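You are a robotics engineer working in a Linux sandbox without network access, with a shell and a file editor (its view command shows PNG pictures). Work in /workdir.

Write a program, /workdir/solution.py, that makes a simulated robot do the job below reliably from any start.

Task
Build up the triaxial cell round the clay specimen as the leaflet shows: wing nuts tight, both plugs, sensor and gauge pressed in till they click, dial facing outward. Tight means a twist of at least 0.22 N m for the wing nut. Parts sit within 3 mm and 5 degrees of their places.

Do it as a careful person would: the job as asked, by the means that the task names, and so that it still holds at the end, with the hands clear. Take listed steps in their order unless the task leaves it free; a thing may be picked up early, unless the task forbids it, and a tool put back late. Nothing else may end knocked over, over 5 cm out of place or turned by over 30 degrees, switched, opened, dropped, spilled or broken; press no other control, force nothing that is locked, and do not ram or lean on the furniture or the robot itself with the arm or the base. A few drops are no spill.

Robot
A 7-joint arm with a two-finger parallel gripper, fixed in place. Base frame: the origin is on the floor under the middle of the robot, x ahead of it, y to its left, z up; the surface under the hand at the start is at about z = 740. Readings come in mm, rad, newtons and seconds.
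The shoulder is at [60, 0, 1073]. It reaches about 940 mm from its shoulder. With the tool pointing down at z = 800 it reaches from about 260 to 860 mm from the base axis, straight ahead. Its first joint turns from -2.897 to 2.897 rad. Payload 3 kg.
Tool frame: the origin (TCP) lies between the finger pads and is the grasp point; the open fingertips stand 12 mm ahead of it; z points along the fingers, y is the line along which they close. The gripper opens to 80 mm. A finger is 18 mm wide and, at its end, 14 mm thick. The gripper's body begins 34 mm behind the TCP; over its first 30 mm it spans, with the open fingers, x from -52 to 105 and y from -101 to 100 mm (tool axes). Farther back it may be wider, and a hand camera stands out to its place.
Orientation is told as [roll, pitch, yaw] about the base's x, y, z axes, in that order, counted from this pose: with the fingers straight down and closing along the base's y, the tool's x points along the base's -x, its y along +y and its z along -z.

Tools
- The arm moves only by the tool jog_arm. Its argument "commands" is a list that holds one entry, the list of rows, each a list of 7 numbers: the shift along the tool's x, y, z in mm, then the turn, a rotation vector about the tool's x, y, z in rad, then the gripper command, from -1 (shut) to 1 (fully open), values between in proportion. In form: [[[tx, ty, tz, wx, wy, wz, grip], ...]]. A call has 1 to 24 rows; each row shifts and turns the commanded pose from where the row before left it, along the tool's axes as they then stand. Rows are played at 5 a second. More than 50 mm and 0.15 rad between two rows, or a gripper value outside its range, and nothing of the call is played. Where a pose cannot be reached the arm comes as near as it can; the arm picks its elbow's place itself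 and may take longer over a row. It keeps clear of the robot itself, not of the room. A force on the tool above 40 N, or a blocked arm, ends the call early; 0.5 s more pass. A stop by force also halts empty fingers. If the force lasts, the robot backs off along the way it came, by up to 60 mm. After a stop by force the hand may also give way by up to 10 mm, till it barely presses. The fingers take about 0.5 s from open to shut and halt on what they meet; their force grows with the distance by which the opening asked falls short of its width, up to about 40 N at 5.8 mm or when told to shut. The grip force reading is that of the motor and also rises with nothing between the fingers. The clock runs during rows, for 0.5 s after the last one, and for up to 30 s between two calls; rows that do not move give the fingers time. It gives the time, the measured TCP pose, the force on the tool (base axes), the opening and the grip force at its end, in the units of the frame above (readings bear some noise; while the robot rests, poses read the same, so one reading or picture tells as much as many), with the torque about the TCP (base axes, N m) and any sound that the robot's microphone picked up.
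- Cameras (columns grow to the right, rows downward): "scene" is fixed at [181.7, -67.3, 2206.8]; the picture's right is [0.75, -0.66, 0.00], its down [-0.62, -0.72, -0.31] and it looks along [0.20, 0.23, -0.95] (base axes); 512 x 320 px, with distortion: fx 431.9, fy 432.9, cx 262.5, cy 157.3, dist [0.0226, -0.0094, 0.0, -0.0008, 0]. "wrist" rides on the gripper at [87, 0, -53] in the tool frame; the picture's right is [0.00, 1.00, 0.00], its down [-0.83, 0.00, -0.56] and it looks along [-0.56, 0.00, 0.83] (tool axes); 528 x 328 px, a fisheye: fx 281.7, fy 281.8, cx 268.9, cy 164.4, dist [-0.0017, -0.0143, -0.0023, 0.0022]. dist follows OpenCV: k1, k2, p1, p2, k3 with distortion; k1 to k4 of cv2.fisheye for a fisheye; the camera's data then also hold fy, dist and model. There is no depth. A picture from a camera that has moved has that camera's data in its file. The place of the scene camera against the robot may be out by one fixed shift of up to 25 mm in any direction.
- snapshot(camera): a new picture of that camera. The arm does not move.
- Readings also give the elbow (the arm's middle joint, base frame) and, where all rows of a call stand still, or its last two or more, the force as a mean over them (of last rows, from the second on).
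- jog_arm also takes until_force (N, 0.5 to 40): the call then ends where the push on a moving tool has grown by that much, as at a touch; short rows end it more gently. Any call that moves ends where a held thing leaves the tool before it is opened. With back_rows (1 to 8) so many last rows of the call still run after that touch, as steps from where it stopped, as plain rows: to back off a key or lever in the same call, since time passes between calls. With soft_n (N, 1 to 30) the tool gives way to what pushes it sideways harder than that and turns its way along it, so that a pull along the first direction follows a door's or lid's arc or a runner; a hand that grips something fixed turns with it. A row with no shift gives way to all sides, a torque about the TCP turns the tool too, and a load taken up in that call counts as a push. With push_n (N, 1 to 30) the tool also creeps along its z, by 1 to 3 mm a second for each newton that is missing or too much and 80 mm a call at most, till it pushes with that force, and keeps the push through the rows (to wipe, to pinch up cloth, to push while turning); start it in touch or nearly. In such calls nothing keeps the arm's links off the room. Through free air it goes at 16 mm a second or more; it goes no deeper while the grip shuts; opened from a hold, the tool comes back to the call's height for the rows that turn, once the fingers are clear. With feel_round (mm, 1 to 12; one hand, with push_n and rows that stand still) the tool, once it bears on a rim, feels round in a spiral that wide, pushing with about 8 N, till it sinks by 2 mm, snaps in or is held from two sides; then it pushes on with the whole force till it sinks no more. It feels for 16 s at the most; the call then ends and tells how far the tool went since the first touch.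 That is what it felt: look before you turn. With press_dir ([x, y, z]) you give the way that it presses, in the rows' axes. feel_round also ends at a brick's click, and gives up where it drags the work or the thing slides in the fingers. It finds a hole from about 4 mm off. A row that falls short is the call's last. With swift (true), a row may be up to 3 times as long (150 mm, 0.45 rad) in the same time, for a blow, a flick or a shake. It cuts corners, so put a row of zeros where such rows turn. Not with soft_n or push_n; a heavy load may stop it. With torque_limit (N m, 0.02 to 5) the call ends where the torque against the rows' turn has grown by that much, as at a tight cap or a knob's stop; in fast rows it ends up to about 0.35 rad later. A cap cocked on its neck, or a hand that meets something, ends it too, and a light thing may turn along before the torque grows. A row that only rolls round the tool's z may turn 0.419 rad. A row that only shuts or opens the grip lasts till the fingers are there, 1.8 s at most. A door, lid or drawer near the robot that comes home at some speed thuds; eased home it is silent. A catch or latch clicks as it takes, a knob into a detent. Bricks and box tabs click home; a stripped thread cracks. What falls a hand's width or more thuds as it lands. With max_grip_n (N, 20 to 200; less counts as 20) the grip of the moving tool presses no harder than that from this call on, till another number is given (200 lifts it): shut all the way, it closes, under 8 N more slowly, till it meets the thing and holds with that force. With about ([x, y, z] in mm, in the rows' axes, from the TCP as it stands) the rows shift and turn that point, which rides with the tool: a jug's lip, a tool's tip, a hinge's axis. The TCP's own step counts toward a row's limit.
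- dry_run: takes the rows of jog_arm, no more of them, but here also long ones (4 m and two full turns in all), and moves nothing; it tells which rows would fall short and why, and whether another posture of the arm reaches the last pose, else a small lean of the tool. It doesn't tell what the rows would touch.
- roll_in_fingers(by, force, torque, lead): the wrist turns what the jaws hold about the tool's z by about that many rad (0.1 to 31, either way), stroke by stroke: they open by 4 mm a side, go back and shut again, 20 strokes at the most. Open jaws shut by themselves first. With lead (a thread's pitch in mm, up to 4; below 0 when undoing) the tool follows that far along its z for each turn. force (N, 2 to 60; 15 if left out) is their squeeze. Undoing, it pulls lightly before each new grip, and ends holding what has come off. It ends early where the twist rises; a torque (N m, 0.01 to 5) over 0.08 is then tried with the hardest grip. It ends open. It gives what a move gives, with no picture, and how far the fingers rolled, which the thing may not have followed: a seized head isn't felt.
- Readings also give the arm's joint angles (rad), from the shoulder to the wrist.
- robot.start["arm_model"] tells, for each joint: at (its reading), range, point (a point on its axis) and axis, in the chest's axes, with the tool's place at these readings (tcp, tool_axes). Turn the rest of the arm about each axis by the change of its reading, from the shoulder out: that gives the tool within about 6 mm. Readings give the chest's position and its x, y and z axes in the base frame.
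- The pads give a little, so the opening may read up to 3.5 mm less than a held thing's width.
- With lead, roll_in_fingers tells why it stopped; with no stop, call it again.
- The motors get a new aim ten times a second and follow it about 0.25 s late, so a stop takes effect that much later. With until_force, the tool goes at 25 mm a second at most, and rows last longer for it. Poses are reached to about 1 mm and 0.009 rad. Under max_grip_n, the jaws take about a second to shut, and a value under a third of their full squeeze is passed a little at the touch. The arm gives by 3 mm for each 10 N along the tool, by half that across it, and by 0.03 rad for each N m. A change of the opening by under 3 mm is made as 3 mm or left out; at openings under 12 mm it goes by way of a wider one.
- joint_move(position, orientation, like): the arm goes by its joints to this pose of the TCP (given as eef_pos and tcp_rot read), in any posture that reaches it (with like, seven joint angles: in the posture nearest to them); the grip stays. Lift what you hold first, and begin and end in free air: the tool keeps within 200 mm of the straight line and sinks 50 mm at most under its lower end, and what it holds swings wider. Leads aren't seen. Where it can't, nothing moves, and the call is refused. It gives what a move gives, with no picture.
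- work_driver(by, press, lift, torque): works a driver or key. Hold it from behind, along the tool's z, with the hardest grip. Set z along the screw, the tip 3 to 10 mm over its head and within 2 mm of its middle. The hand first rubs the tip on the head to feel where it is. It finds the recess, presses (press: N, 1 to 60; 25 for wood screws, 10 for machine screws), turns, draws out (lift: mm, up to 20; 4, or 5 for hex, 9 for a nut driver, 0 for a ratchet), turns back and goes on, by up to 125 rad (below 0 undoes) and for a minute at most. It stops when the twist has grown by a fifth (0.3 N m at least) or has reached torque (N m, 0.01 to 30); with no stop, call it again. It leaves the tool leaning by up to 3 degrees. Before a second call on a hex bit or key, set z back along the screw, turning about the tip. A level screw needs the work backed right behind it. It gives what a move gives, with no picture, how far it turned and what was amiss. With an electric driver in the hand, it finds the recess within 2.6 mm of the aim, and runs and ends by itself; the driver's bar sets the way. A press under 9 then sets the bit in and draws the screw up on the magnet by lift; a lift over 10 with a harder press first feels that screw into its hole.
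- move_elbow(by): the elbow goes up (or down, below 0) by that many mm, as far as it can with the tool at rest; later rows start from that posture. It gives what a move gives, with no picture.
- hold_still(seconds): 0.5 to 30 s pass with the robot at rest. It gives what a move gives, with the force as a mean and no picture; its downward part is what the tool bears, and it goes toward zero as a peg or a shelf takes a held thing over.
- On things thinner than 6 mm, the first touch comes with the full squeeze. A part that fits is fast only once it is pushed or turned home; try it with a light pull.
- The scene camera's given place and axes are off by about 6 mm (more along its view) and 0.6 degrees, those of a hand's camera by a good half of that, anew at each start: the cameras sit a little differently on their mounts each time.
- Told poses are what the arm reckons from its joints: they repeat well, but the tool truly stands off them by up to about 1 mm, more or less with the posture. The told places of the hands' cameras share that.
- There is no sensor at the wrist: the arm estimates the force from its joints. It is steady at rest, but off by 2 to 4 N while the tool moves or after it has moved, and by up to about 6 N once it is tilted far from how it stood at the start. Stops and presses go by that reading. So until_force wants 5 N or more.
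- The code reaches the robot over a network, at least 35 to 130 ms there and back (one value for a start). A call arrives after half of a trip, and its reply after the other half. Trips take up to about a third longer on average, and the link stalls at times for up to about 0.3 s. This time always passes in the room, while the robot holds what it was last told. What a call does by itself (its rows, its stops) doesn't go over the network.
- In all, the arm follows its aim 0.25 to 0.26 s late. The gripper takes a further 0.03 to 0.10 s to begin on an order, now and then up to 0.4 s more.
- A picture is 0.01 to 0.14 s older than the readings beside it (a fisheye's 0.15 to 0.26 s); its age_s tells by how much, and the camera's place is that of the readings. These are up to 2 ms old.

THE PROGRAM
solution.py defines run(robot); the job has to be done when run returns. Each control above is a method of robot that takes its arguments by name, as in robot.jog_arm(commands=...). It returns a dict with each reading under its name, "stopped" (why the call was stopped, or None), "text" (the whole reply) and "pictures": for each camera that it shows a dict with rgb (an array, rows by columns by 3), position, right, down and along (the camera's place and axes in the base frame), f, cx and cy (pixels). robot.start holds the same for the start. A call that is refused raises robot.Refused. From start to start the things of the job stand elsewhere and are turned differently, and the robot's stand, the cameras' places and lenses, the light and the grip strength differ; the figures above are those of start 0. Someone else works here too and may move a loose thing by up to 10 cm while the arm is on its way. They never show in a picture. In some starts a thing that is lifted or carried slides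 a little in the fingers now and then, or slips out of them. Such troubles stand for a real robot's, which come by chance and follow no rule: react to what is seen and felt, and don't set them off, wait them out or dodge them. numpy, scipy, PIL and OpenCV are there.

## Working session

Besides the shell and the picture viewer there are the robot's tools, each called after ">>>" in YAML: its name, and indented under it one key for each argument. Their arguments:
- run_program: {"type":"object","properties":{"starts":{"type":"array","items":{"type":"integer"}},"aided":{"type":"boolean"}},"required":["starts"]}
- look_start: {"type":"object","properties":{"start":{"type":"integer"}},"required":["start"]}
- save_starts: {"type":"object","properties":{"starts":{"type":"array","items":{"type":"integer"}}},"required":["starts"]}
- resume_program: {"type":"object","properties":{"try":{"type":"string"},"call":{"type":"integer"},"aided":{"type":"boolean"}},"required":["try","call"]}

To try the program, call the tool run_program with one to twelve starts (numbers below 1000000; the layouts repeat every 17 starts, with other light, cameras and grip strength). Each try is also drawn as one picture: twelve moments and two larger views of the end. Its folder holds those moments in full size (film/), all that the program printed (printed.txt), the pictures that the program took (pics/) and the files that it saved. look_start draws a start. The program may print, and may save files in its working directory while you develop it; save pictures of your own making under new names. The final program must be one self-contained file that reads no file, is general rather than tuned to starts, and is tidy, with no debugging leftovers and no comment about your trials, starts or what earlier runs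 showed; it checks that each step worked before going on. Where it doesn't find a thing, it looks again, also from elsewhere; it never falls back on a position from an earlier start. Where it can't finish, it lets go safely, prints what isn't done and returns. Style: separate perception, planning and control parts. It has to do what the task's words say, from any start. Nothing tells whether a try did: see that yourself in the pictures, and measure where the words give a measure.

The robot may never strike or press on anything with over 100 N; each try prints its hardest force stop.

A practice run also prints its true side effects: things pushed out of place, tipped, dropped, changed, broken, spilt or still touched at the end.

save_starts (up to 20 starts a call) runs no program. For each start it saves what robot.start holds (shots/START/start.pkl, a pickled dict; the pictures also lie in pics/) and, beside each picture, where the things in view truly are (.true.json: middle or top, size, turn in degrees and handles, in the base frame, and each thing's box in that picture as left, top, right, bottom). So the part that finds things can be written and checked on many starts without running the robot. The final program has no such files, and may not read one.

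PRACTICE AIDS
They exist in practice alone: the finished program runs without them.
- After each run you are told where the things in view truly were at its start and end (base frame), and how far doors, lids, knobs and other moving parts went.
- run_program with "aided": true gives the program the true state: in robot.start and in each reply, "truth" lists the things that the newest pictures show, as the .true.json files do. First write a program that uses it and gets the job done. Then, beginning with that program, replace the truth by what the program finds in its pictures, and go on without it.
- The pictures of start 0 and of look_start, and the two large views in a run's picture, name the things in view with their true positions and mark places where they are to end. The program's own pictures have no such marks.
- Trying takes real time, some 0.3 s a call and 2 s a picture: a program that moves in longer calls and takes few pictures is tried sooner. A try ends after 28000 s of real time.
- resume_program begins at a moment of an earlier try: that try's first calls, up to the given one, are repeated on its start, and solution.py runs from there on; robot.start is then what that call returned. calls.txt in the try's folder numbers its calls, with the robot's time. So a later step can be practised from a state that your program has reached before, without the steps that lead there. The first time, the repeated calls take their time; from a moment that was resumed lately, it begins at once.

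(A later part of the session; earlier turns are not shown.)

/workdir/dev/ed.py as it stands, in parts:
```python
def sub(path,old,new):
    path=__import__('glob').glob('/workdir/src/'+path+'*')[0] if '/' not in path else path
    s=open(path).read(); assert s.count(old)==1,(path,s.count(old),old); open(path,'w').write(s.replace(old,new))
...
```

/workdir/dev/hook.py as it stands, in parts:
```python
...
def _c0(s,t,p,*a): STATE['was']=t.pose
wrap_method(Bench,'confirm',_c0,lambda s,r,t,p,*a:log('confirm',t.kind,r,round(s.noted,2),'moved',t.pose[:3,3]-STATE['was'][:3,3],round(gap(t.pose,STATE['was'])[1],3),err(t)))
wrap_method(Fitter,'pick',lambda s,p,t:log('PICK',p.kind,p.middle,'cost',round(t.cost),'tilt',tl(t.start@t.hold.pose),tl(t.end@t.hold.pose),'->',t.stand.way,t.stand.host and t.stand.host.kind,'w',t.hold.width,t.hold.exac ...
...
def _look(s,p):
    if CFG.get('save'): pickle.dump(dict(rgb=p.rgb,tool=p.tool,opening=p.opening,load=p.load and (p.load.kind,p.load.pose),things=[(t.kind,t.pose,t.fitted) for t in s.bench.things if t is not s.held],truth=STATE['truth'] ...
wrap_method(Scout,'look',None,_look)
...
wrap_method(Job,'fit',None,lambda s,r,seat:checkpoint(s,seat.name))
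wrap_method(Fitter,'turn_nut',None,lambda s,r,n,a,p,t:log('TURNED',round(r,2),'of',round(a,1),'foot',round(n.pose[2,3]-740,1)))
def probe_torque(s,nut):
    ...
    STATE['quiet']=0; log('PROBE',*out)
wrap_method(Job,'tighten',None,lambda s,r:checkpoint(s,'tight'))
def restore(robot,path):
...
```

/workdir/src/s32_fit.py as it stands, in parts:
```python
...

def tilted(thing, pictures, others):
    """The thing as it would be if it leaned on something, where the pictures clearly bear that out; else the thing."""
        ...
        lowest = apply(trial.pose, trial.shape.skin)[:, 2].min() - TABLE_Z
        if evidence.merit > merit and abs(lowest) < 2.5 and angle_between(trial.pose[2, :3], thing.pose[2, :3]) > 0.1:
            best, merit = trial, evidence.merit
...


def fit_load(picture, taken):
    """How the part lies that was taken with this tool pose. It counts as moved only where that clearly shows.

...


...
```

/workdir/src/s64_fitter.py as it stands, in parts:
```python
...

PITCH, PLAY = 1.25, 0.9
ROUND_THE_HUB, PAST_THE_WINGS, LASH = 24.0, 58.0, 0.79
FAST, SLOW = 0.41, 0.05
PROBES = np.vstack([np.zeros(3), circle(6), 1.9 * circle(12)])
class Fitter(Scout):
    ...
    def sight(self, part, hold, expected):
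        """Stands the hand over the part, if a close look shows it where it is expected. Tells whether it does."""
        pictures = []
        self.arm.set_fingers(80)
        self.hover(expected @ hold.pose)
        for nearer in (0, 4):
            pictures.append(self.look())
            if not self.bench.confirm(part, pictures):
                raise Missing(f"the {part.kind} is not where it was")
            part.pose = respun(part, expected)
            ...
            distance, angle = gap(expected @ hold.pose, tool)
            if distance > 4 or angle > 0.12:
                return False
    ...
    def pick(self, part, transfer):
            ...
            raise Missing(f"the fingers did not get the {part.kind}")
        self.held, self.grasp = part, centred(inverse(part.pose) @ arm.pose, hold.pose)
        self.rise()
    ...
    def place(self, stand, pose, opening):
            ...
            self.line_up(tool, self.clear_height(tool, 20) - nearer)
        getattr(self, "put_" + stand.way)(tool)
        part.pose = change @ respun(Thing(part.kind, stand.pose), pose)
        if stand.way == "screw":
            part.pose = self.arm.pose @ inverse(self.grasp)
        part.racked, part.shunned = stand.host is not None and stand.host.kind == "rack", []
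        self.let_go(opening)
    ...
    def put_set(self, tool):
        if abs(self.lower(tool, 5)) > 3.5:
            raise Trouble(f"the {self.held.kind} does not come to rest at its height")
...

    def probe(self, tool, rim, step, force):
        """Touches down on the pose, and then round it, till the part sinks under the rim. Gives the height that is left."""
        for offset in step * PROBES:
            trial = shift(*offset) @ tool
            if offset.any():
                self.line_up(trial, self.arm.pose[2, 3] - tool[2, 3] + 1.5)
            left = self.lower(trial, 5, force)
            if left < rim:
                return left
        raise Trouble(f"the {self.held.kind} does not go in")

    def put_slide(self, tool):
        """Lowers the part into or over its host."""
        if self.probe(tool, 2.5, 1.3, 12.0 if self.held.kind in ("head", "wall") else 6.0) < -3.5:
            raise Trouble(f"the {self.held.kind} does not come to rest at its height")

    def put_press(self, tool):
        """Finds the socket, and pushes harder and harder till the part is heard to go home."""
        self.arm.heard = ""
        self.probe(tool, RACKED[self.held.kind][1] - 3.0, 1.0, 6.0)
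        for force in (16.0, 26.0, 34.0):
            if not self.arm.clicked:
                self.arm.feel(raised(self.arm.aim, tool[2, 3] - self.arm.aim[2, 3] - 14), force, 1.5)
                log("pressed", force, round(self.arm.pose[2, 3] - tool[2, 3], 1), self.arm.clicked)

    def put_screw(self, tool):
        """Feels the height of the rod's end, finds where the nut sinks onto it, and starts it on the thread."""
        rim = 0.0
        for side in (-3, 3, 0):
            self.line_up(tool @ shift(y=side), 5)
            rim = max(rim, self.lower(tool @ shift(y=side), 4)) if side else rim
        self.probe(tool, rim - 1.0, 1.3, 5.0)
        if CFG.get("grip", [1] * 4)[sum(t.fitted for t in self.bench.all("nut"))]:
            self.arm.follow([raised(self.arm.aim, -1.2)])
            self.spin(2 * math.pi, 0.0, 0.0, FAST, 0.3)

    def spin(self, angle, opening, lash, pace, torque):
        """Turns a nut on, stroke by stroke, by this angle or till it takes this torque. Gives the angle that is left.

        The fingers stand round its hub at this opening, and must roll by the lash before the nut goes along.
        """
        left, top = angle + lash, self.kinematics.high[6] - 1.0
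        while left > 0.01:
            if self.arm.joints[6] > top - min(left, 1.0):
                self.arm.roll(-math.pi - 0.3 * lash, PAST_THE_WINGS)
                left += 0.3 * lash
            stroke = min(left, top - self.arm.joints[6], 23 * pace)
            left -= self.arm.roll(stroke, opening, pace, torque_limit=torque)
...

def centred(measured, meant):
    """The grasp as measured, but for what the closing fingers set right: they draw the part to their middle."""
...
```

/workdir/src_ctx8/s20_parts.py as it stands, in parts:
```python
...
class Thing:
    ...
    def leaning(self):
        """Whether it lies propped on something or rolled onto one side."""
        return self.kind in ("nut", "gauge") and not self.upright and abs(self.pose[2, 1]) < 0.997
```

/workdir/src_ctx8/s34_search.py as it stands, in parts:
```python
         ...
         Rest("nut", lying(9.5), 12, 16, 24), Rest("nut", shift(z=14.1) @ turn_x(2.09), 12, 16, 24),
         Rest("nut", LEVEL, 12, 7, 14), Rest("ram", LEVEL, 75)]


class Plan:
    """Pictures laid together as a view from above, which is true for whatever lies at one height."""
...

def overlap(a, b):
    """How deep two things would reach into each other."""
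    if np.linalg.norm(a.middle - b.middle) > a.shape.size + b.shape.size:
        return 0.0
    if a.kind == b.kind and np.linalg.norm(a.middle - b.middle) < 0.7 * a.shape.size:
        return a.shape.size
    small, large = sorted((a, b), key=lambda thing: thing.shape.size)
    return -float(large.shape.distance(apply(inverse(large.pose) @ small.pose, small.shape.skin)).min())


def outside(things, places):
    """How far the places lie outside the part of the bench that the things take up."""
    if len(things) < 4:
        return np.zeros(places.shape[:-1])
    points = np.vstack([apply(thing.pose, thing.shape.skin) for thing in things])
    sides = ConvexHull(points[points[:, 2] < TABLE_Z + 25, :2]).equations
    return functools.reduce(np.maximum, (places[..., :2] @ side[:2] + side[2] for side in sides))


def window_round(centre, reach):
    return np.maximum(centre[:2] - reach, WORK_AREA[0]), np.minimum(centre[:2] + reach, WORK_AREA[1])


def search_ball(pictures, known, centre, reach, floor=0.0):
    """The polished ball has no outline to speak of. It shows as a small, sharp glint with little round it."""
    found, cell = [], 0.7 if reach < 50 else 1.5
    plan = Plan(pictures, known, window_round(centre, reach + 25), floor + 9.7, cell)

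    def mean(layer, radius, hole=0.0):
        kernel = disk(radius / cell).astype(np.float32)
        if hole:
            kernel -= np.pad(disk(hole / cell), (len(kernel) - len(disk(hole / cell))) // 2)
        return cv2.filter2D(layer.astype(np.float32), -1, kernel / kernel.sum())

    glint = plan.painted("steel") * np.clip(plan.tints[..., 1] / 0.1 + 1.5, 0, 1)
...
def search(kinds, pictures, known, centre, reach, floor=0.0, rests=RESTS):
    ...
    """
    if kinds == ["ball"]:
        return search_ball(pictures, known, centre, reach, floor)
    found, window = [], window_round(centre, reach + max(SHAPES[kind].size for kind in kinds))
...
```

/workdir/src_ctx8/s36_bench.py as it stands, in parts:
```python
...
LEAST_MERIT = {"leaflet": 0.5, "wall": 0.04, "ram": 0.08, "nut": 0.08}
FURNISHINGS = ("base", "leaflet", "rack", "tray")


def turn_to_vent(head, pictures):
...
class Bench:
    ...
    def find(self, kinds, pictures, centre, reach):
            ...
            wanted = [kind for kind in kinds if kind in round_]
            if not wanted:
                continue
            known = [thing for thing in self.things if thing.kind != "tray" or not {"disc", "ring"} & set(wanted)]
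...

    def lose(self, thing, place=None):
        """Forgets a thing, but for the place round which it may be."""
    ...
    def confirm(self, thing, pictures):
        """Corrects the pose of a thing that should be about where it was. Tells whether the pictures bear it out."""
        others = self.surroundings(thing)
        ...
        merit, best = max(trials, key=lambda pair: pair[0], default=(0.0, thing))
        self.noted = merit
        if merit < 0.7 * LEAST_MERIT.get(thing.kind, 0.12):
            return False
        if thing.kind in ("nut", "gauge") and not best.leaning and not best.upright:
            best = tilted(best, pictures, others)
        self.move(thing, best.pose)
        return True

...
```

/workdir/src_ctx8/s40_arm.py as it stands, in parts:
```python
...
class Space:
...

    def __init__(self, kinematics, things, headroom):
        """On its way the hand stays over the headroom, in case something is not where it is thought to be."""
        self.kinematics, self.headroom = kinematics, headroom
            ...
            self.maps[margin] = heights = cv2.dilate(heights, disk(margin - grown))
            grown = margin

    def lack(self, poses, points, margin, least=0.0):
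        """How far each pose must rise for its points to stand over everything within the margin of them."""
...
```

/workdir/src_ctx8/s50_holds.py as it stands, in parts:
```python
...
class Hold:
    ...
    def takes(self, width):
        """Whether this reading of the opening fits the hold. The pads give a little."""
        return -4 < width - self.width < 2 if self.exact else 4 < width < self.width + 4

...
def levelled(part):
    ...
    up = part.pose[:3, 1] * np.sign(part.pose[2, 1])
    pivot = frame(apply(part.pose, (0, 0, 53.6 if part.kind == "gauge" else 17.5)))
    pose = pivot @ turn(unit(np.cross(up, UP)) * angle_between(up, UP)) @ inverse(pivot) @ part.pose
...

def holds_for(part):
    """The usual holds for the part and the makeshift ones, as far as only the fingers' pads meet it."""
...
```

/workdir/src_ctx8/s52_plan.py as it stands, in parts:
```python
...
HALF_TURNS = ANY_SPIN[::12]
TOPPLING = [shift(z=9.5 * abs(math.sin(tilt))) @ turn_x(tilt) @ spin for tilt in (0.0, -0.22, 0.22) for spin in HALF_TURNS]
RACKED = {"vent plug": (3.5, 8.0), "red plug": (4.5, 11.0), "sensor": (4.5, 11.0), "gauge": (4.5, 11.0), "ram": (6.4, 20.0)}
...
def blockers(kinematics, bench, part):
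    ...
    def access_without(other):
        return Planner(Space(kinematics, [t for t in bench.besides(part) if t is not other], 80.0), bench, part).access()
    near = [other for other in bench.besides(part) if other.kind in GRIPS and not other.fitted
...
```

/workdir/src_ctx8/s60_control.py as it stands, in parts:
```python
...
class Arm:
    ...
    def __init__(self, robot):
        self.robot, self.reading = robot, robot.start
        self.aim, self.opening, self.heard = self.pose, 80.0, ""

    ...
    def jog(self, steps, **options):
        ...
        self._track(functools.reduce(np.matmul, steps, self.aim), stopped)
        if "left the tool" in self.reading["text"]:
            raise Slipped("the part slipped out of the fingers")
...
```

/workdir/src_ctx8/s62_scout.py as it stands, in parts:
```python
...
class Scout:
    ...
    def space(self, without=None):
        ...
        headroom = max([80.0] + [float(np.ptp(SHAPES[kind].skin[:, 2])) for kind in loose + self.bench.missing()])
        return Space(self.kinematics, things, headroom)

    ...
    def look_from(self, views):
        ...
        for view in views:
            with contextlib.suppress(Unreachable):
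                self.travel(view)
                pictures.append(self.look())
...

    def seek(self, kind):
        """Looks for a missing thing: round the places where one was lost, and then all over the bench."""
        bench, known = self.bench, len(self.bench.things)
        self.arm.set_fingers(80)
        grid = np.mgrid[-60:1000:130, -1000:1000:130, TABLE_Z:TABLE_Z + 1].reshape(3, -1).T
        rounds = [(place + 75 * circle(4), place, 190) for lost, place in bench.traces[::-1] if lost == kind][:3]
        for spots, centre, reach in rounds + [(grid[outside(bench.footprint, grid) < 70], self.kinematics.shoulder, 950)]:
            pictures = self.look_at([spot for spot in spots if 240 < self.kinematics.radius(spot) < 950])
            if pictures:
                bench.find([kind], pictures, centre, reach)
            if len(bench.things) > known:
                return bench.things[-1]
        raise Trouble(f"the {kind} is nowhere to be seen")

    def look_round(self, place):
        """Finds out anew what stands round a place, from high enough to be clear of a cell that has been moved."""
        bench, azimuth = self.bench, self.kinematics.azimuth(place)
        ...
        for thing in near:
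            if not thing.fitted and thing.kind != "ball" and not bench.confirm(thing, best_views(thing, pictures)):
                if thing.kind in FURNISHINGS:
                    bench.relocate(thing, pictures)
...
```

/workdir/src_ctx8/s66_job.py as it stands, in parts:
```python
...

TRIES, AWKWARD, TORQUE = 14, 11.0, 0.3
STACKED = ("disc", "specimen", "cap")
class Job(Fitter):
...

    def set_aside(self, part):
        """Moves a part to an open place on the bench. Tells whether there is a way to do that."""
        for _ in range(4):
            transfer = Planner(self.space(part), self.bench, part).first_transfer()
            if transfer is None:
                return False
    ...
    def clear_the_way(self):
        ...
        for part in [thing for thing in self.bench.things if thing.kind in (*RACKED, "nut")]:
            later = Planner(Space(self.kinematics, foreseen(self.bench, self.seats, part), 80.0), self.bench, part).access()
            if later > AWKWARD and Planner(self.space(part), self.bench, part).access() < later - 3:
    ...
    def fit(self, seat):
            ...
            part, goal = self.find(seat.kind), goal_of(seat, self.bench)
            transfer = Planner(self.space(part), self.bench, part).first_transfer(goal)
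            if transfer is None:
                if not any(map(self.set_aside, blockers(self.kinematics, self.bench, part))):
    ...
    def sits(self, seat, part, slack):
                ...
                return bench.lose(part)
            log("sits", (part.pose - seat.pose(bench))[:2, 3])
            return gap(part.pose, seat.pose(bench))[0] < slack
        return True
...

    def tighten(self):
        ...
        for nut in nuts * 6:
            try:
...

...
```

View /workdir/dev/out.png

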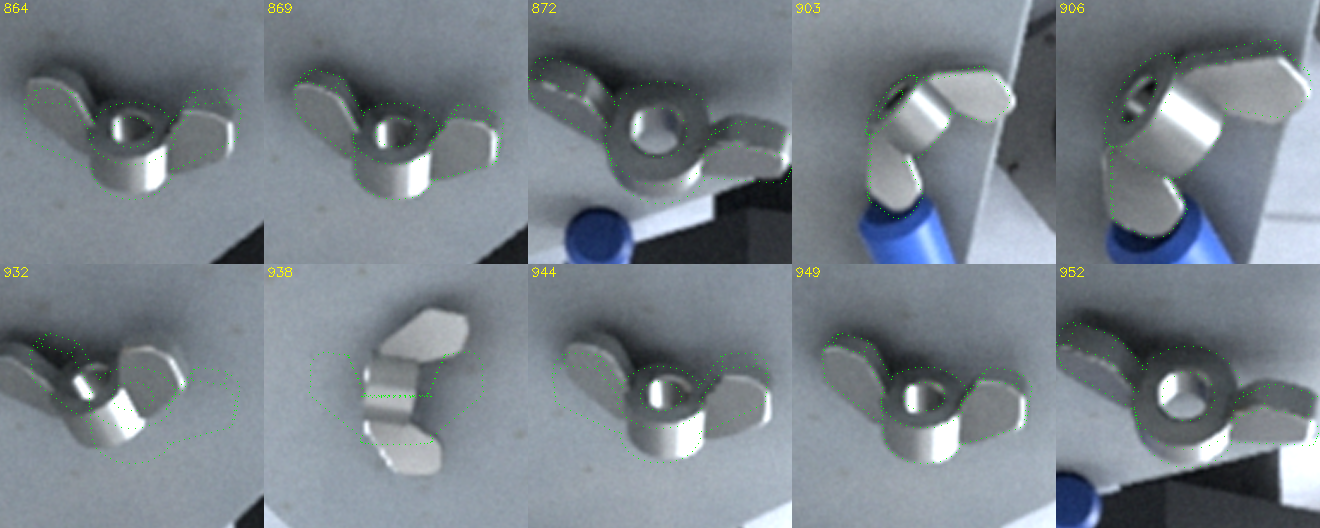

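```bash
cd /workdir; cat > dev/slips.py <<'E'
import glob,re,sys
for run in sorted(sum((glob.glob(f'/workdir/runs/{p}_*') for p in sys.argv[1:]),[])):
    try: L=open(run+'/log.txt').read().split('\n')
    except: continue
    n=sum(' picked True' in l for l in L); out=[]
    for i,l in enumerate(L):
        if 'TROUBLE' in l and 'slipped' in l and 'turn_nut' not in l:
            pk=[x for x in L[:i] if ' PICK ' in x][-1]; j=[x for x in L[max(0,i-3):i] if 'left the tool' in x]
            kind=re.search(r'PICK ([a-z ]+) \[',pk).group(1); p0=[float(v) for v in re.search(r'PICK [a-z ]+ \[(.*?)\]',pk).group(1).split()]
            p=[float(v) for v in re.search(r'\] .*?\[(.*?)\] F',j[-1]).group(1).split()] if j else None
            f=[x for x in L[i:] if ' found ' in x or 'nowhere' in x][:1]
            fo=re.sub(r' 0\.\d+ ',' ',re.sub(r'\s+',' ',f[0].split('] ',1)[1]))[:60] if f else ''
            out.append(f"   {l.split()[0]} {kind} in {l.split()[2]} "+(f"moved {((p[0]-p0[0])**2+(p[1]-p0[1])**2)**.5:.0f} up {p[2]-p0[2]:.0f}" if p else '?')+' -> '+fo)
    if n: print(run[-11:],'picks',n,'slips',len(out)); print(*out,sep='\n',end='\n' if out else '')
E
python3 dev/slips.py 03[3-7]
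```

```text
033_start64 picks 8 slips 1
   [492] nut in pick moved 5 up 80 -> found [537.2 114.3 751.9] TB [-0.2 -0.3 0.1] t0 y-18
035_start52 picks 7 slips 0
035_start55 picks 13 slips 1
   [747] vent plug in place moved 177 up 176 -> TROUBLE seek the vent plug is nowhere to be seen
035_start57 picks 9 slips 0
035_start60 picks 12 slips 2
   [235] head in place moved 267 up 192 -> found [420.9 666.2 763. ] TB [ 0.8 -0. ] t0 y99
   [610] vent plug in place moved 226 up 213 -> TROUBLE seek the vent plug is nowhere to be seen
036_start51 picks 23 slips 0
036_start55 picks 17 slips 1
   [668] nut in pick moved 7 up 72 -> found [539.6 76.6 751.9] TB [ -0.6 0.1] t0 y119
036_start59 picks 17 slips 1
   [435] nut in pick moved 6 up 39 -> found [616.8 160.4 751.9] TB [-174.8 12.6 -3.9] t119 y112
036_start63 picks 38 slips 0
037_start52 picks 22 slips 0
037_start54 picks 5 slips 0
037_start56 picks 32 slips 3
   [358] head in pick moved 0 up 88 -> found [251.2 701. 763. ] TB [ 50.8 -85. 0. ] t0 y162
   [590] nut in place moved 423 up 157 -> found [438.7 560. 748.2] TB [-0.7 0. -0.2] t119 y66
   [1600] ram in place moved 33 up 168 -> found [720.8 324.4 777.2] TB [0.2 0.8] t0 y-80
037_start57 picks 17 slips 4
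   [351] head in pick moved 1 up 88 -> found [299.8 708.6 763. ] TB [-0.8 -0.6 -0. ] t0 y-65
   [522] nut in place moved 9 up 103 -> 
   [674] nut in pick moved 5 up 4 -> 
   [808] nut in place moved 264 up 212 -> 
037_start58 picks 11 slips 0
037_start61 picks 22 slips 0
037_start67 picks 4 slips 0
```

```bash
cd /workdir; ls runs/035_start55 | grep -v "^look\|^cp"; for s in 55 60; do grep -rh "vent plug" runs/035_start$s --include=*.txt --include=*.json -l | head -3; done; python3 - <<'E'
exec(open('/workdir/dev/lib.py').read())
for run,c in (('035_start55',747),('035_start60',610),('037_start61',1743)):
    out=[]
    for f in sorted(glob.glob(f'/workdir/runs/{run}/look*.pkl')):
        if int(f[-8:-4])>c:
            d=pickle.load(open(f,'rb'))
            out+=[(int(f[-8:-4]),x['centre'],x['tilt']) for x in d['truth'] if ('vent' if c<1000 else 'blanking') in x['name']]
    print(run,len(out),out[:2],out[-1:],[(k,T[:2,3].round()) for k,T,_ in d['things'] if k in('base','rack','tray','leaflet')])
E
grep "left the tool" runs/035_start55/log.txt runs/035_start60/log.txt runs/037_start5[67]/log.txt | grep -v torque | cut -c1-190
```

```text
calls.txt
film
film.png
log.txt
pics
printed.txt
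solution.py
runs/035_start55/log.txt
runs/035_start55/printed.txt
runs/035_start60/log.txt
runs/035_start60/printed.txt
035_start55 43 [(753, [308.0, 591.0, 763.0], 180), (757, [308.0, 591.0, 763.0], 180)] [(921, [308.0, 591.0, 763.0], 180)] [('base', array([449., 351.])), ('leaflet', array([867., 244.])), ('rack', array([682., 152.])), ('tray', array([180., 450.]))]
035_start60 4 [(624, [544.0, 220.0, 763.0], 180), (628, [544.0, 220.0, 763.0], 180)] [(732, [544.0, 220.0, 763.0], 180)] [('base', array([471., 422.])), ('leaflet', array([834., 338.])), ('rack', array([683., 222.])), ('tray', array([143., 543.]))]
037_start61 0 [] [] [('base', array([629., -58.])), ('leaflet', array([ 810., -259.])), ('rack', array([ 591., -344.])), ('tray', array([480., 301.]))]
runs/035_start55/log.txt:[747]    jog_ [381.6 577.7 923.6] F [0.4, 0.3, -0.1] w 0.0 ['stopped in row 10: the held thing left the tool']
runs/035_start60/log.txt:[235]    jog_ [437.1 624.8 954.7] F [-1.4, -0.6, -0.2] w 0.0 ['heard: thud', 'stopped in row 8: the held thing left the tool']
runs/035_start60/log.txt:[610]    jog_ [539.1 340.4 961.3] F [0.9, -1.6, -0.3] w 0.0 ['stopped in row 11: the held thing left the tool']
runs/037_start56/log.txt:[358]    jog_ [250.3 699.3 850.9] F [0.1, -2.1, 0.8] w 0.0 ['stopped in row 5: the held thing left the tool']
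runs/037_start56/log.txt:[590]    jog_ [413.7 515.8 906.5] F [0.5, -0.1, 0.6] w 0.0 ['heard: thud', 'stopped in row 23: the held thing left the tool']
runs/037_start56/log.txt:[1600]    jog_ [706.3 337.6 945.1] F [0.8, -2.4, 3.1] w 0.0 ['heard: thud', 'stopped in row 6: the held thing left the tool']
runs/037_start57/log.txt:[351]    jog_ [300.2 705.1 851.3] F [1.0, 0.9, -1.0] w 0.0 ['stopped in row 5: the held thing left the tool']
runs/037_start57/log.txt:[522]    jog_ [366.9 589.2 853.1] F [-0.9, -2.7, -2.9] w 0.0 ['heard: thud', 'stopped in row 14: the held thing left the tool']
runs/037_start57/log.txt:[674]    jog_ max_grip_n=200.0 [ 785.9 -174.   753.1] F [-0.3, 0.5, -2.0] w 14.0 ['stopped in row 3: the held thing left the tool']
runs/037_start57/log.txt:[808]    jog_ [415.9 356.5 963.6] F [-0.3, -0.7, -1.3] w 0.0 ['stopped in row 1: the held thing left the tool']
```

```bash
cd /workdir; cat > dev/v11.py <<'E'
exec(open('/workdir/dev/lib.py').read())
ims=[]
for run,calls in (('035_start55',(753,757,921)),('035_start60',(624,628,732))):
  for call in calls:
    b,p=look_of(run,call)
    x=[x for x in p.truth if 'vent' in x['name']][0]
    ims.append(label(crop(p,[],x['centre'],half=55,scale=2),f'{call}'))
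print(x)
grid(ims,6)
E
python3 dev/v11.py
```

```text
{'name': 'yellow vent plug', 'centre': [544.0, 220.0, 763.0], 'size': [16.0, 16.0, 26.0], 'yaw': 143.0, 'tilt': 180, 'foot_top_z': [750.0, 776.0]}
```

View /workdir/dev/out.png

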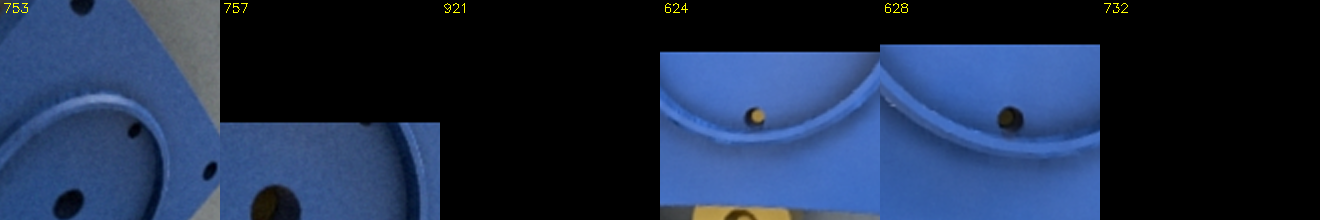

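```bash
cd /workdir
cat > /tmp/e.py <<'E'
exec(open('/workdir/dev/ed.py').read())
# --- perception
sub('s20','''        return self.kind in ("nut", "gauge") and not self.upright and abs(self.pose[2, 1]) < 0.997''',
'''        return self.kind in ("nut", "gauge") and not self.upright and abs(self.pose[2, 1]) < 0.997

    @property
    def rolled(self):
        """Whether it is a nut that has rolled onto one wing."""
        return self.kind == "nut" and abs(self.pose[2, 0]) > 0.18''')
sub('s32','''        if evidence.merit > merit and abs(lowest) < 2.5 and angle_between(trial.pose[2, :3], thing.pose[2, :3]) > 0.1:''',
'''        tilt = angle_between(trial.pose[2, :3], thing.pose[2, :3])
        if evidence.merit > merit and abs(lowest) < 2.5 and tilt > (0.2 if thing.kind == "nut" else 0.13):''')
sub('s36','''        """Corrects the pose of a thing that should be about where it was. Tells whether the pictures bear it out."""''',
'''        """Corrects the pose of a thing that should be about where it was. Gives its merit, or 0 if it is not there."""''')
sub('s36','''        self.noted = merit
        if merit < 0.7 * LEAST_MERIT.get(thing.kind, 0.12):
            return False
''','''        if merit < 0.7 * LEAST_MERIT.get(thing.kind, 0.12):
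            return 0.0
''')
sub('s36','''        self.move(thing, best.pose)
        return True''','''        self.move(thing, best.pose)
        return merit''')
# --- space
sub('s40','''    def __init__(self, kinematics, things, headroom):
        """On its way the hand stays over the headroom, in case something is not where it is thought to be."""''',
'''    def __init__(self, kinematics, things, headroom=80.0, perch=0.0):
        """On its way the hand stays over the headroom, and leaves room for a perch of this height on tall things."""''')
sub('s40','''            grown = margin
''','''            grown = margin
        heights += np.float32(perch) * (heights > 100)
''')
sub('s52','if t is not other], 80.0), bench, part)','if t is not other]), bench, part)')
sub('s66','foreseen(self.bench, self.seats, part), 80.0)','foreseen(self.bench, self.seats, part))')
sub('s62','''        return Space(self.kinematics, things, headroom)''','''        return Space(self.kinematics, things, headroom, 35.0 * bool(self.bench.missing()))''')
sub('s62','''            with contextlib.suppress(Unreachable):
                self.travel(view)''','''            with contextlib.suppress(Trouble):
                self.travel(view)''')
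sub('s62','''            if not thing.fitted and thing.kind != "ball" and not bench.confirm(thing, best_views(thing, pictures)):
''','''            views = best_views(thing, pictures)
            if views and not thing.fitted and thing.kind != "ball" and not bench.confirm(thing, views):
''')
sub('s62','''            if pictures:
                bench.find([kind], pictures, centre, reach)
''','''            bench.find([kind], pictures, centre, reach)
''')
sub('s36','''            if not wanted:
                continue''','''            if not wanted or not pictures:
                continue''')
# --- holds
sub('s50','''        return -4 < width - self.width < 2 if self.exact else 4 < width < self.width + 4''',
'''        return -4 < width - self.width < 2 if self.exact else max(4, self.width - 9) < width < self.width + 4''')
sub('s50','''def holds_for(part):''','''def levelling(nut):
    """Poses in which the fingers press on both wings of a lying nut, beside its hub."""
    wings = levelled(nut) @ shift(0, -2.1 - TIP_AHEAD, 3)
    return [hold.pose for hold in pinches(nut.kind, wings, math.pi / 2, 0)]


def holds_for(part):''')
sub('s50','''    pivot = frame(apply(part.pose, (0, 0, 53.6 if part.kind == "gauge" else 17.5)))''','''    pivot = frame(apply(part.pose, (0, 0, 53.6 if part.kind == "gauge" else 17.5)))''')
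sub('s52','for tilt in (0.0, -0.22, 0.22) for spin','for tilt in (0.0, -0.22, 0.22, -0.48, 0.48) for spin')
# --- arm
sub('s60','''        self.aim, self.opening, self.heard = self.pose, 80.0, ""''','''        self.aim, self.opening, self.heard, self.load = self.pose, 80.0, "", None''')
sub('s60','''        if "left the tool" in self.reading["text"]:''','''        if self.load and "left the tool" in self.reading["text"]:''')
import re
for f in ('s62','s64','s66'):
    p=__import__('glob').glob('/workdir/src/'+f+'*')[0]; s=open(p).read()
    s=s.replace('self.held','self.arm.load'); open(p,'w').write(s)
sub('s62','        self.arm.load, self.grasp = None, np.eye(4)','        self.grasp = np.eye(4)')
# --- fitter
sub('s64','''PITCH, PLAY = 1.25, 0.9
ROUND_THE_HUB, PAST_THE_WINGS, LASH = 24.0, 58.0, 0.79
FAST, SLOW = 0.41, 0.05''','''PITCH, PLAY, TORQUE = 1.25, 0.8, 0.45
ROUND_THE_HUB, OFF_THE_WINGS, PAST_THE_WINGS, LASH = 24.0, 34.0, 58.0, 0.79''')
sub('s64','''        pictures = []
        self.arm.set_fingers(80)
        self.hover(expected @ hold.pose)
        for nearer in (0, 4):
            pictures.append(self.look())
            if not self.bench.confirm(part, pictures):
                raise''','''        pictures, merits = [], []
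        self.arm.set_fingers(80)
        self.hover(expected @ hold.pose)
        for nearer in (0, 4):
            pictures.append(self.look())
            merits.append(self.bench.confirm(part, pictures))
            if not merits[-1]:
                raise''')
sub('s64','''            if distance > 4 or angle > 0.12:''','''            if distance > 4 or angle > 0.12 or merits[-1] < 0.6 * merits[0]:''')
sub('s64','''        getattr(self, "put_" + stand.way)(tool)
        part.pose = change @ respun(Thing(part.kind, stand.pose), pose)
        if stand.way == "screw":
            part.pose = self.arm.pose @ inverse(self.grasp)
''','''        with contextlib.suppress(Slipped):
            getattr(self, "put_" + stand.way)(tool)
        part.pose = change @ respun(Thing(part.kind, stand.pose), pose)
''')
sub('s64','''        if abs(self.lower(tool, 5)) > 3.5:''','''        if not -3.5 < self.lower(tool, 5) < 6:''')
cut('s64','    def probe(self','def centred','''    def probe(self, tool, rim, step, force):
        """Touches down on the pose, and then round it, till the part sinks under the rim, but no deeper than it may."""
        for offset in step * PROBES:
            trial = shift(*offset) @ tool
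            if offset.any():
                self.line_up(trial, self.arm.pose[2, 3] - tool[2, 3] + 1.5)
            left = self.lower(trial, 6, force)
            if left < -4.5:
                break
            if left < rim or self.arm.load.kind == "nut" and self.caught():
                return
        raise Trouble(f"the {self.arm.load.kind} does not go in")

    def caught(self):
        """Whether the held part resists a light pull."""
        return self.arm.feel(raised(self.arm.aim, 5), 7.0, 2.0)

    def put_slide(self, tool):
        """Lowers the part into or over its host."""
        kind = self.arm.load.kind
        self.probe(tool, 5.0 if kind in RACKED else 3.5, 1.3, 6.0 if kind in RACKED else 12.0)

    def put_press(self, tool):
        """Finds the socket, and pushes harder and harder till the part is heard to go home."""
        self.arm.heard = ""
        self.probe(tool, 0.5 * RACKED[self.arm.load.kind][1] + 1, 1.0, 6.0)
        for force in (16.0, 26.0, 34.0):
            if not self.arm.clicked:
                self.arm.feel(raised(self.arm.aim, tool[2, 3] - self.arm.aim[2, 3] - 14), force, 1.5)

    def put_screw(self, tool):
        """Feels the height of the rod's end beside the nut's bore, and then finds where the thread takes the nut."""
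        beside = tool @ shift(y=6)
        self.line_up(beside, 6)
        rim = self.lower(beside, 5)
        self.line_up(tool, rim + 1.5)
        self.probe(tool, rim - 1.0, 1.3, 5.0)

    def sight_nut(self, nut):
        """Stands the hand over a nut on its rod, square to its wings."""
        for _ in range(5):
            if self.sight(nut, *Planner(self.space(nut), self.bench, nut).upright_hold()):
                return
        raise Trouble("the fingers cannot get at a nut")

    def at_level(self, height):
        """The tool's present pose, but with the fingertips at this height."""
        return raised(self.arm.aim, height + TIP_AHEAD - self.arm.aim[2, 3])

    @contextlib.contextmanager
    def round_the_hub(self, nut):
        """From over a nut, the fingers go down beside its hub and up to its wings. In the end they stand square again."""
        self.arm.set_fingers(ROUND_THE_HUB)
        if self.lower(self.at_level(self.bench.one("head").pose[2, 3] + HEAD_TOP + 4)) > 2.5:
            raise Trouble("the fingers do not get round a nut")
        self.push_round(LASH - 0.2, 0.2, 2 * TORQUE)
        yield
        self.arm.roll(-LASH, OFF_THE_WINGS)
        nut.pose = frame(nut.pose[:3, 3]) @ turn_z(heading(self.arm.pose[:3, 0]))

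    def push_round(self, angle, pace, torque):
        """One stroke on a nut's wings, by this angle at most, or till it takes this torque. Gives how far it went."""
        end = self.kinematics.high[6] - 1.0
        if self.arm.joints[6] > end - min(angle, 1.0) - 0.2:
            self.arm.roll(-math.pi - 0.2, PAST_THE_WINGS)
            self.arm.roll(0.2, ROUND_THE_HUB, pace, torque_limit=torque)
        return self.arm.roll(min(angle, end - self.arm.joints[6]), ROUND_THE_HUB, pace, torque_limit=torque)

    def run_down(self, nut):
        """Runs a nut down till it is nearly home, which the fingers feel on its hub. Tells whether it is."""
        self.sight_nut(nut)
        for _ in range(5):
            self.arm.set_fingers(12)
            nut.pose = raised(nut.pose, self.lower(self.at_level(nut.pose[2, 3] + HUB_TOP), 10))
            self.arm.follow([raised(self.arm.aim, 2.0)])
            play = nut.pose[2, 3] - self.bench.one("head").pose[2, 3] - HEAD_TOP
            if not PLAY + 0.5 < play < 10.5:
                break
            with self.round_the_hub(nut):
                left = 2 * math.pi * (play - PLAY) / PITCH
                while left > 0.01 and not (self.arm.reading["stopped"] and left < 6):
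                    left -= max(0.3, self.push_round(left, 0.41, 1.5 * TORQUE))
            self.arm.move(self.at_level(nut.pose[2, 3] + HUB_TOP + 3))
        self.rise()
        return -1.5 < play <= PLAY + 0.5

    def tighten_nut(self, nut):
        """Turns a nut on slowly, till it has twice withstood the torque at the same place. Tells whether it has."""
        self.sight_nut(nut)
        stands = 0
        with self.round_the_hub(nut):
            for _ in range(24):
                turned = self.push_round(0.8, 0.035, TORQUE)
                stands = (stands + 1 if turned < 0.3 else 1) if self.arm.reading["stopped"] else 0
                if stands > 1:
                    break
                self.arm.roll(-0.2, OFF_THE_WINGS)
        self.rise()
        return stands > 1


''')
# --- job
sub('s66','TRIES, AWKWARD, TORQUE = 14, 11.0, 0.3','TRIES, AWKWARD = 16, 11.0')
sub('s66','''    def set_aside(self, part):''','''    def plan(self, part, goal=None):
        """The next transfer for a part. A nut that has rolled onto one wing would slip, so it is pressed level first."""
        if part.rolled and len(part.shunned) < 3:
            space = self.space(part)
            tool = easiest(space, levelling(part), 28)
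            part.shunned.append(tool)
            if space.grade(tool[None], finger_points(28))[0]:
                with contextlib.suppress(Trouble):
                    self.pat(tool, 28)
                    part.pose = levelled(part)
        return Planner(self.space(part), self.bench, part).first_transfer(goal)

    def set_aside(self, part):''')
sub('s66','''            transfer = Planner(self.space(part), self.bench, part).first_transfer()
''','''            transfer = self.plan(part)
''')
sub('s66','''            transfer = Planner(self.space(part), self.bench, part).first_transfer(goal)
''','''            transfer = self.plan(part, goal)
''')
sub('s66','''            log("sits", (part.pose - seat.pose(bench))[:2, 3])
''','')
cut('s66','    def tighten(self):','    def build','''    def tighten(self):
        """Tightens the nuts crosswise."""
        nuts = [seat.part for seat in self.seats if seat.kind == "nut"]
        for _ in range(10):
            try:
                if self.tighten_nut(nuts[0]):
                    nuts.pop(0)
            except Trouble:
                self.rise()
                self.look_round(nuts[0].middle)
            if not nuts:
                self.tight = True
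                return
        raise Trouble("the nuts do not get tight")

''')
# --- hook
H='/workdir/dev/hook.py'
cut(H,"wrap_method(Fitter,'turn_nut'","wrap_method(Job,'tighten'","""wrap_method(Fitter,'tighten_nut',None,lambda s,r,n:log('TIGHT',r))
wrap_method(Fitter,'run_down',None,lambda s,r,n:log('RUN DOWN',r,round(n.pose[2,3]-s.bench.one('head').pose[2,3]-HEAD_TOP,2)))
wrap_method(Fitter,'caught',None,lambda s,r:log('caught',r))
wrap_method(Job,'sits',None,lambda s,r,seat,p,sl:log('SITS',r,(p.pose-seat.pose(s.bench))[:3,3]))
_levelling=levelling
def levelling(n): log('LEVEL',n.middle,n.pose[2,:3]); return _levelling(n)
""")
sub(H,"r,round(s.noted,2),'moved'","round(r,2),'moved'")
sub(H,"if t is not s.held]","if t is not s.arm.load]")
E
python3 /tmp/e.py; grep -n "self.arm.load" src/* | wc -l; grep -n "held" src/s6* dev/mock.py | grep -v '"""' | head
```

```text
20
```

```bash
cd /workdir; cat > /tmp/e.py <<'E'
exec(open('/workdir/dev/ed.py').read())
cut('s64','    def push_round(self','    def run_down','''    def push_round(self, angle, pace, torque):
        """One stroke on a nut's wings, by this angle at most, or till it takes this torque. Gives how far it went."""
        end = self.kinematics.high[6] - 1.0
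        if self.arm.joints[6] > end - min(angle, 1.0):
            self.arm.roll(-math.pi - RUN_UP, PAST_THE_WINGS)
        else:
            self.arm.roll(-RUN_UP, OFF_THE_WINGS)
        stroke = min(angle + RUN_UP, end - self.arm.joints[6])
        return self.arm.roll(stroke, ROUND_THE_HUB, pace, torque_limit=torque) - RUN_UP

''')
sub('s64','        self.push_round(LASH - 0.2, 0.2, 2 * TORQUE)\n','        self.arm.roll(LASH - RUN_UP, ROUND_THE_HUB, torque_limit=1.5 * TORQUE)\n')
sub('s64','PAST_THE_WINGS, LASH = 24.0, 34.0, 58.0, 0.79','PAST_THE_WINGS = 24.0, 34.0, 58.0\nLASH, RUN_UP = 0.79, 0.2')
sub('s64','''                while left > 0.01 and not (self.arm.reading["stopped"] and left < 6):
                    left -= max(0.3, self.push_round(left, 0.41, 1.5 * TORQUE))
''','''                while left > 0.01:
                    left -= self.push_round(left, 0.41, 1.5 * TORQUE)
                    if self.arm.reading["stopped"]:
                        break
''')
cut('s64','                turned = self.push_round(0.8','        self.rise()\n        return stands','''                turned = self.push_round(0.6, 0.035, TORQUE)
                stands = (stands + 1 if turned < 0.12 else 1) if self.arm.reading["stopped"] else 0
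                if stands > 1:
                    break
''')
sub('s64','''        for offset in step * PROBES:
            trial = shift(*offset) @ tool
            if offset.any():
                self.line_up(trial, self.arm.pose[2, 3] - tool[2, 3] + 1.5)
''','''        left = 0.0
        for offset in step * PROBES:
            trial = shift(*offset) @ tool
            if offset.any():
                self.line_up(trial, left + 1.5)
''')
sub('s64','part.pose = change @ respun(Thing(part.kind, stand.pose), pose)','part.pose = change @ (pose if stand.way == "screw" else respun(Thing(part.kind, stand.pose), pose))')
# --- dropped things
sub('s34','''         Rest("nut", LEVEL, 12, 7, 14), Rest("ram", LEVEL, 75)]
''','''         Rest("nut", LEVEL, 12, 7, 14), Rest("ram", LEVEL, 75)]
FALLEN = [Rest("specimen", lying(18.9), 22, 12, 24), Rest("cap", lying(18.9), 22, 12, 24),
          Rest("ram", shift(z=5.6) @ turn_x(math.pi / 2 - 0.088), 12, 16, 30)]
''')
cut('s32','def tilted(','def fit_load','''def overlap(a, b):
    """How deep two things would reach into each other."""
    if np.linalg.norm(a.middle - b.middle) > a.shape.size + b.shape.size:
        return -math.inf
    if a.kind == b.kind and np.linalg.norm(a.middle - b.middle) < 0.7 * a.shape.size:
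        return a.shape.size
    small, large = sorted((a, b), key=lambda thing: thing.shape.size)
    return -float(large.shape.distance(apply(inverse(large.pose) @ small.pose, small.shape.skin)).min())


def sunk(thing, others):
    """How deep a thing would reach into the bench or into one of the others. Below 0 it would float."""
    return max([TABLE_Z - apply(thing.pose, thing.shape.skin)[:, 2].min()] + [overlap(thing, other) for other in others])


def tilted(thing, pictures, others, fallen=False):
    """The thing as it would be if it leaned on something, where the pictures clearly bear that out; else the thing."""
    others = [other for other in others if other is not thing]
    best, merit = thing, 1.15 * Evidence(thing, pictures, others).merit
    poses = [thing.pose @ turn_z(roll) for roll in (-0.35, 0.0, 0.35) if not roll or thing.kind in ("nut", "gauge")]
    poses += [frame(thing.middle) @ turn(0.25 * axis) @ frame(-thing.middle) @ thing.pose for axis in circle(6 * fallen)]
    for pose in poses:
        trial = Thing(thing.kind, pose)
        for _ in range(3):
            trial.pose = raised(trial.pose, sunk(trial, others if fallen else []))
        trial = comb(trial, pictures[:3], others, (-0.25, 0.0, 0.25), 6, 1.5)[0]
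        evidence = Evidence(settle(trial, pictures, others, ANYHOW, reaches=(4, 4, 3, 3, 2, 1.5)), pictures, others)
        tilt = angle_between(trial.pose[2, :3], thing.pose[2, :3])
        if evidence.merit > merit and abs(sunk(trial, others)) < 2.5 and tilt > (0.2 if thing.kind == "nut" else 0.13):
            best, merit = trial, evidence.merit
    return best


''')
cut('s34','def overlap(a, b):','def outside','')
sub('s36','''    def lose(self, thing, place=None):''','''    def suspects(self, kind, pictures, centre, reach):
        """What may be a dropped thing of this kind, on the bench or on something else: the likeliest first."""
        floors = [(None, 0.0)] + [(thing, thing.pose[2, 3] + top - TABLE_Z) for thing in self.things for top in TOPS.get(thing.kind, ())
                                  if np.linalg.norm((thing.middle - centre)[:2]) < reach + thing.shape.size]
        rests, found = [rest for rest in RESTS + FALLEN if rest.pose[2, 3] != RAIL_TOP], []
        for support, floor in floors:
            known = [other for other in self.besides(support) if other.pose[2, 3] > TABLE_Z + floor - 15]
            area = (support.middle, support.shape.size) if support and reach > support.shape.size else (centre, reach)
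            found += [(merit * (0.7 if support else 1.0), thing) for merit, thing in search([kind], pictures, known, *area, floor, rests)
                      if abs(sunk(thing, self.things)) < 8]
        return sorted(found, key=lambda pair: -pair[0])

    def adopt(self, kind, pictures, centre):
        """Takes in a dropped thing, if close pictures show one at the centre. Gives it, or None."""
        trials = [tilted(thing, pictures, self.things, True) if kind != "ball" else thing
                  for _, thing in self.suspects(kind, pictures, centre, 25)[:3]]
        for thing in trials:
            thing.merit = 1.0 if kind == "ball" else Evidence(thing, pictures, self.things).merit
        best = max((thing for thing in trials if sunk(thing, self.things) < 4), key=lambda thing: thing.merit, default=None)
        if best is None or best.merit < 1.4 * LEAST_MERIT.get(kind, 0.12):
            return None
        if kind == "head":
            turn_to_vent(best, pictures)
        self.things.append(best)
        return best

    def lose(self, thing, place=None):''')
sub('s36','''FURNISHINGS = ("base", "leaflet", "rack", "tray")
''','''FURNISHINGS = ("base", "leaflet", "rack", "tray")
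TOPS = {"tray": (7.6, RAIL_TOP), "rack": (RACK_TOP,), "base": (PLATE_TOP,), "head": (HEAD_TOP,)}
''')
cut('s62','    def seek(self, kind):','    def look_round','''    def seek(self, kind):
        """Looks for a missing thing: round the places where one was lost, and then all over the bench."""
        bench = self.bench
        self.arm.set_fingers(80)
        grid = np.mgrid[-60:1000:130, -1000:1000:130, TABLE_Z:TABLE_Z + 1].reshape(3, -1).T
        rounds = [(place + 75 * circle(4), place, 190) for lost, place in bench.traces[::-1] if lost == kind][:3]
        for spots, centre, reach in rounds + [(grid[outside(bench.footprint, grid) < 130], self.kinematics.shoulder, 950)]:
            pictures = self.look_at([spot for spot in spots if 240 < self.kinematics.radius(spot) < 950])
            suspects = [thing.middle for merit, thing in bench.suspects(kind, pictures, centre, reach) if merit > 0.03]
            for spot in [spot for k, spot in enumerate(suspects) if all(math.dist(spot, other) > 25 for other in suspects[:k])][:3]:
                close = [picture for side in (-0.9, 0.0, 0.9) for picture in self.look_at([spot], side)]
                if thing := bench.adopt(kind, close, spot):
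                    return thing
        raise Trouble(f"the {kind} is nowhere to be seen")

''')
sub('s34','''    if kinds == ["ball"]:
        return search_ball''','''    if not pictures:
        return []
    if kinds == ["ball"]:
        return search_ball''')
sub('s36','''            if not wanted or not pictures:
                continue''','''            if not wanted:
                continue''')
E
python3 /tmp/e.py; free -m; cat dev/mock.py | head -40; grep -n "overlap" src/*.py | grep -v "def "
```

```text
               total        used        free      shared  buff/cache   available
Mem:            3984         355        3597          13         262        3628
Swap:              0           0           0
exec(open('/workdir/dev/lib.py').read())
CFG={}; log=lambda *a:print('  ',*a)
job=job_of('036_start63/cp487.pkl'); kin=job.kinematics
class Fake:
    Refused=RuntimeError; T=job.arm.aim; q=kin.reach([T])[0][0]; w=80; n=0
    def rd(s): return dict(eef_pos=s.T[:3,3].tolist(),tcp_rot=orientation_of(s.T).tolist(),width=s.w,text='',stopped=None,**{'joint angles':s.q.tolist()})
    def jog_arm(s,commands,**k):
        s.n+=1; assert len(commands[0])<=24
        for r in commands[0]: s.T=s.T@frame(r[:3])@turn(r[3:6]); s.w=40*(r[6]+1); s.q=kin.solve([s.T],s.q,8)[0][0]
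        if 'torque_limit' in k: print('stroke',len(commands[0]),round(s.q[6],2),end='; ')
        return s.rd()
    def dry_run(s,commands): return {}
    def hold_still(s,seconds): return s.rd()
f=Fake(); job.arm.robot=f; job.arm.reading=f.rd()
b=job.bench; nut=[t for t in b.all('nut') if t.fitted][0]
job.look=lambda:None; b.confirm=lambda *a:True
job.sight_nut(nut); print(job.turn_nut(nut,20,FAST,0.3), f.T[:3,3], nut.pose[:3,3]); print(job.turn_nut(nut,4,SLOW,0.3)); job.rise(); print(job.run_down(nut))
b.things=[t for t in b.things if t.fitted and t.kind!="nut" or t.kind in FURNISHINGS]
for s in job.seats:
    if not s.part or s.kind=='nut':
        t=Thing(s.kind,s.pose(b)); t.fitted=True; b.things.append(t)
for t in b.things[-5:]:
    t0=time.time(); P=easiest(job.space(),touching(apply(t.pose,(0,0,t.shape.skin[:,2].max()))),0)
    print(t.kind,P[2,2],job.space().grade(np.array([raised(P,3)]),finger_points(0)),kin.reach([P])[1],time.time()-t0)
print(job.feel_height(apply(b.one('head').pose,BUSH_TOP*UP)))
src/s32_fit.py:175:    return max([TABLE_Z - apply(thing.pose, thing.shape.skin)[:, 2].min()] + [overlap(thing, other) for other in others])
src/s34_search.py:170:        if all(overlap(thing, other) < 4 for other in known):
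src/s36_bench.py:69:                        and all(overlap(thing, other) < 4 for other in self.things)):
src/s52_plan.py:126:        return [stand for stand in stands if all(overlap(Thing(kind, stand.pose), other) < 0.01 for other in others)]
```

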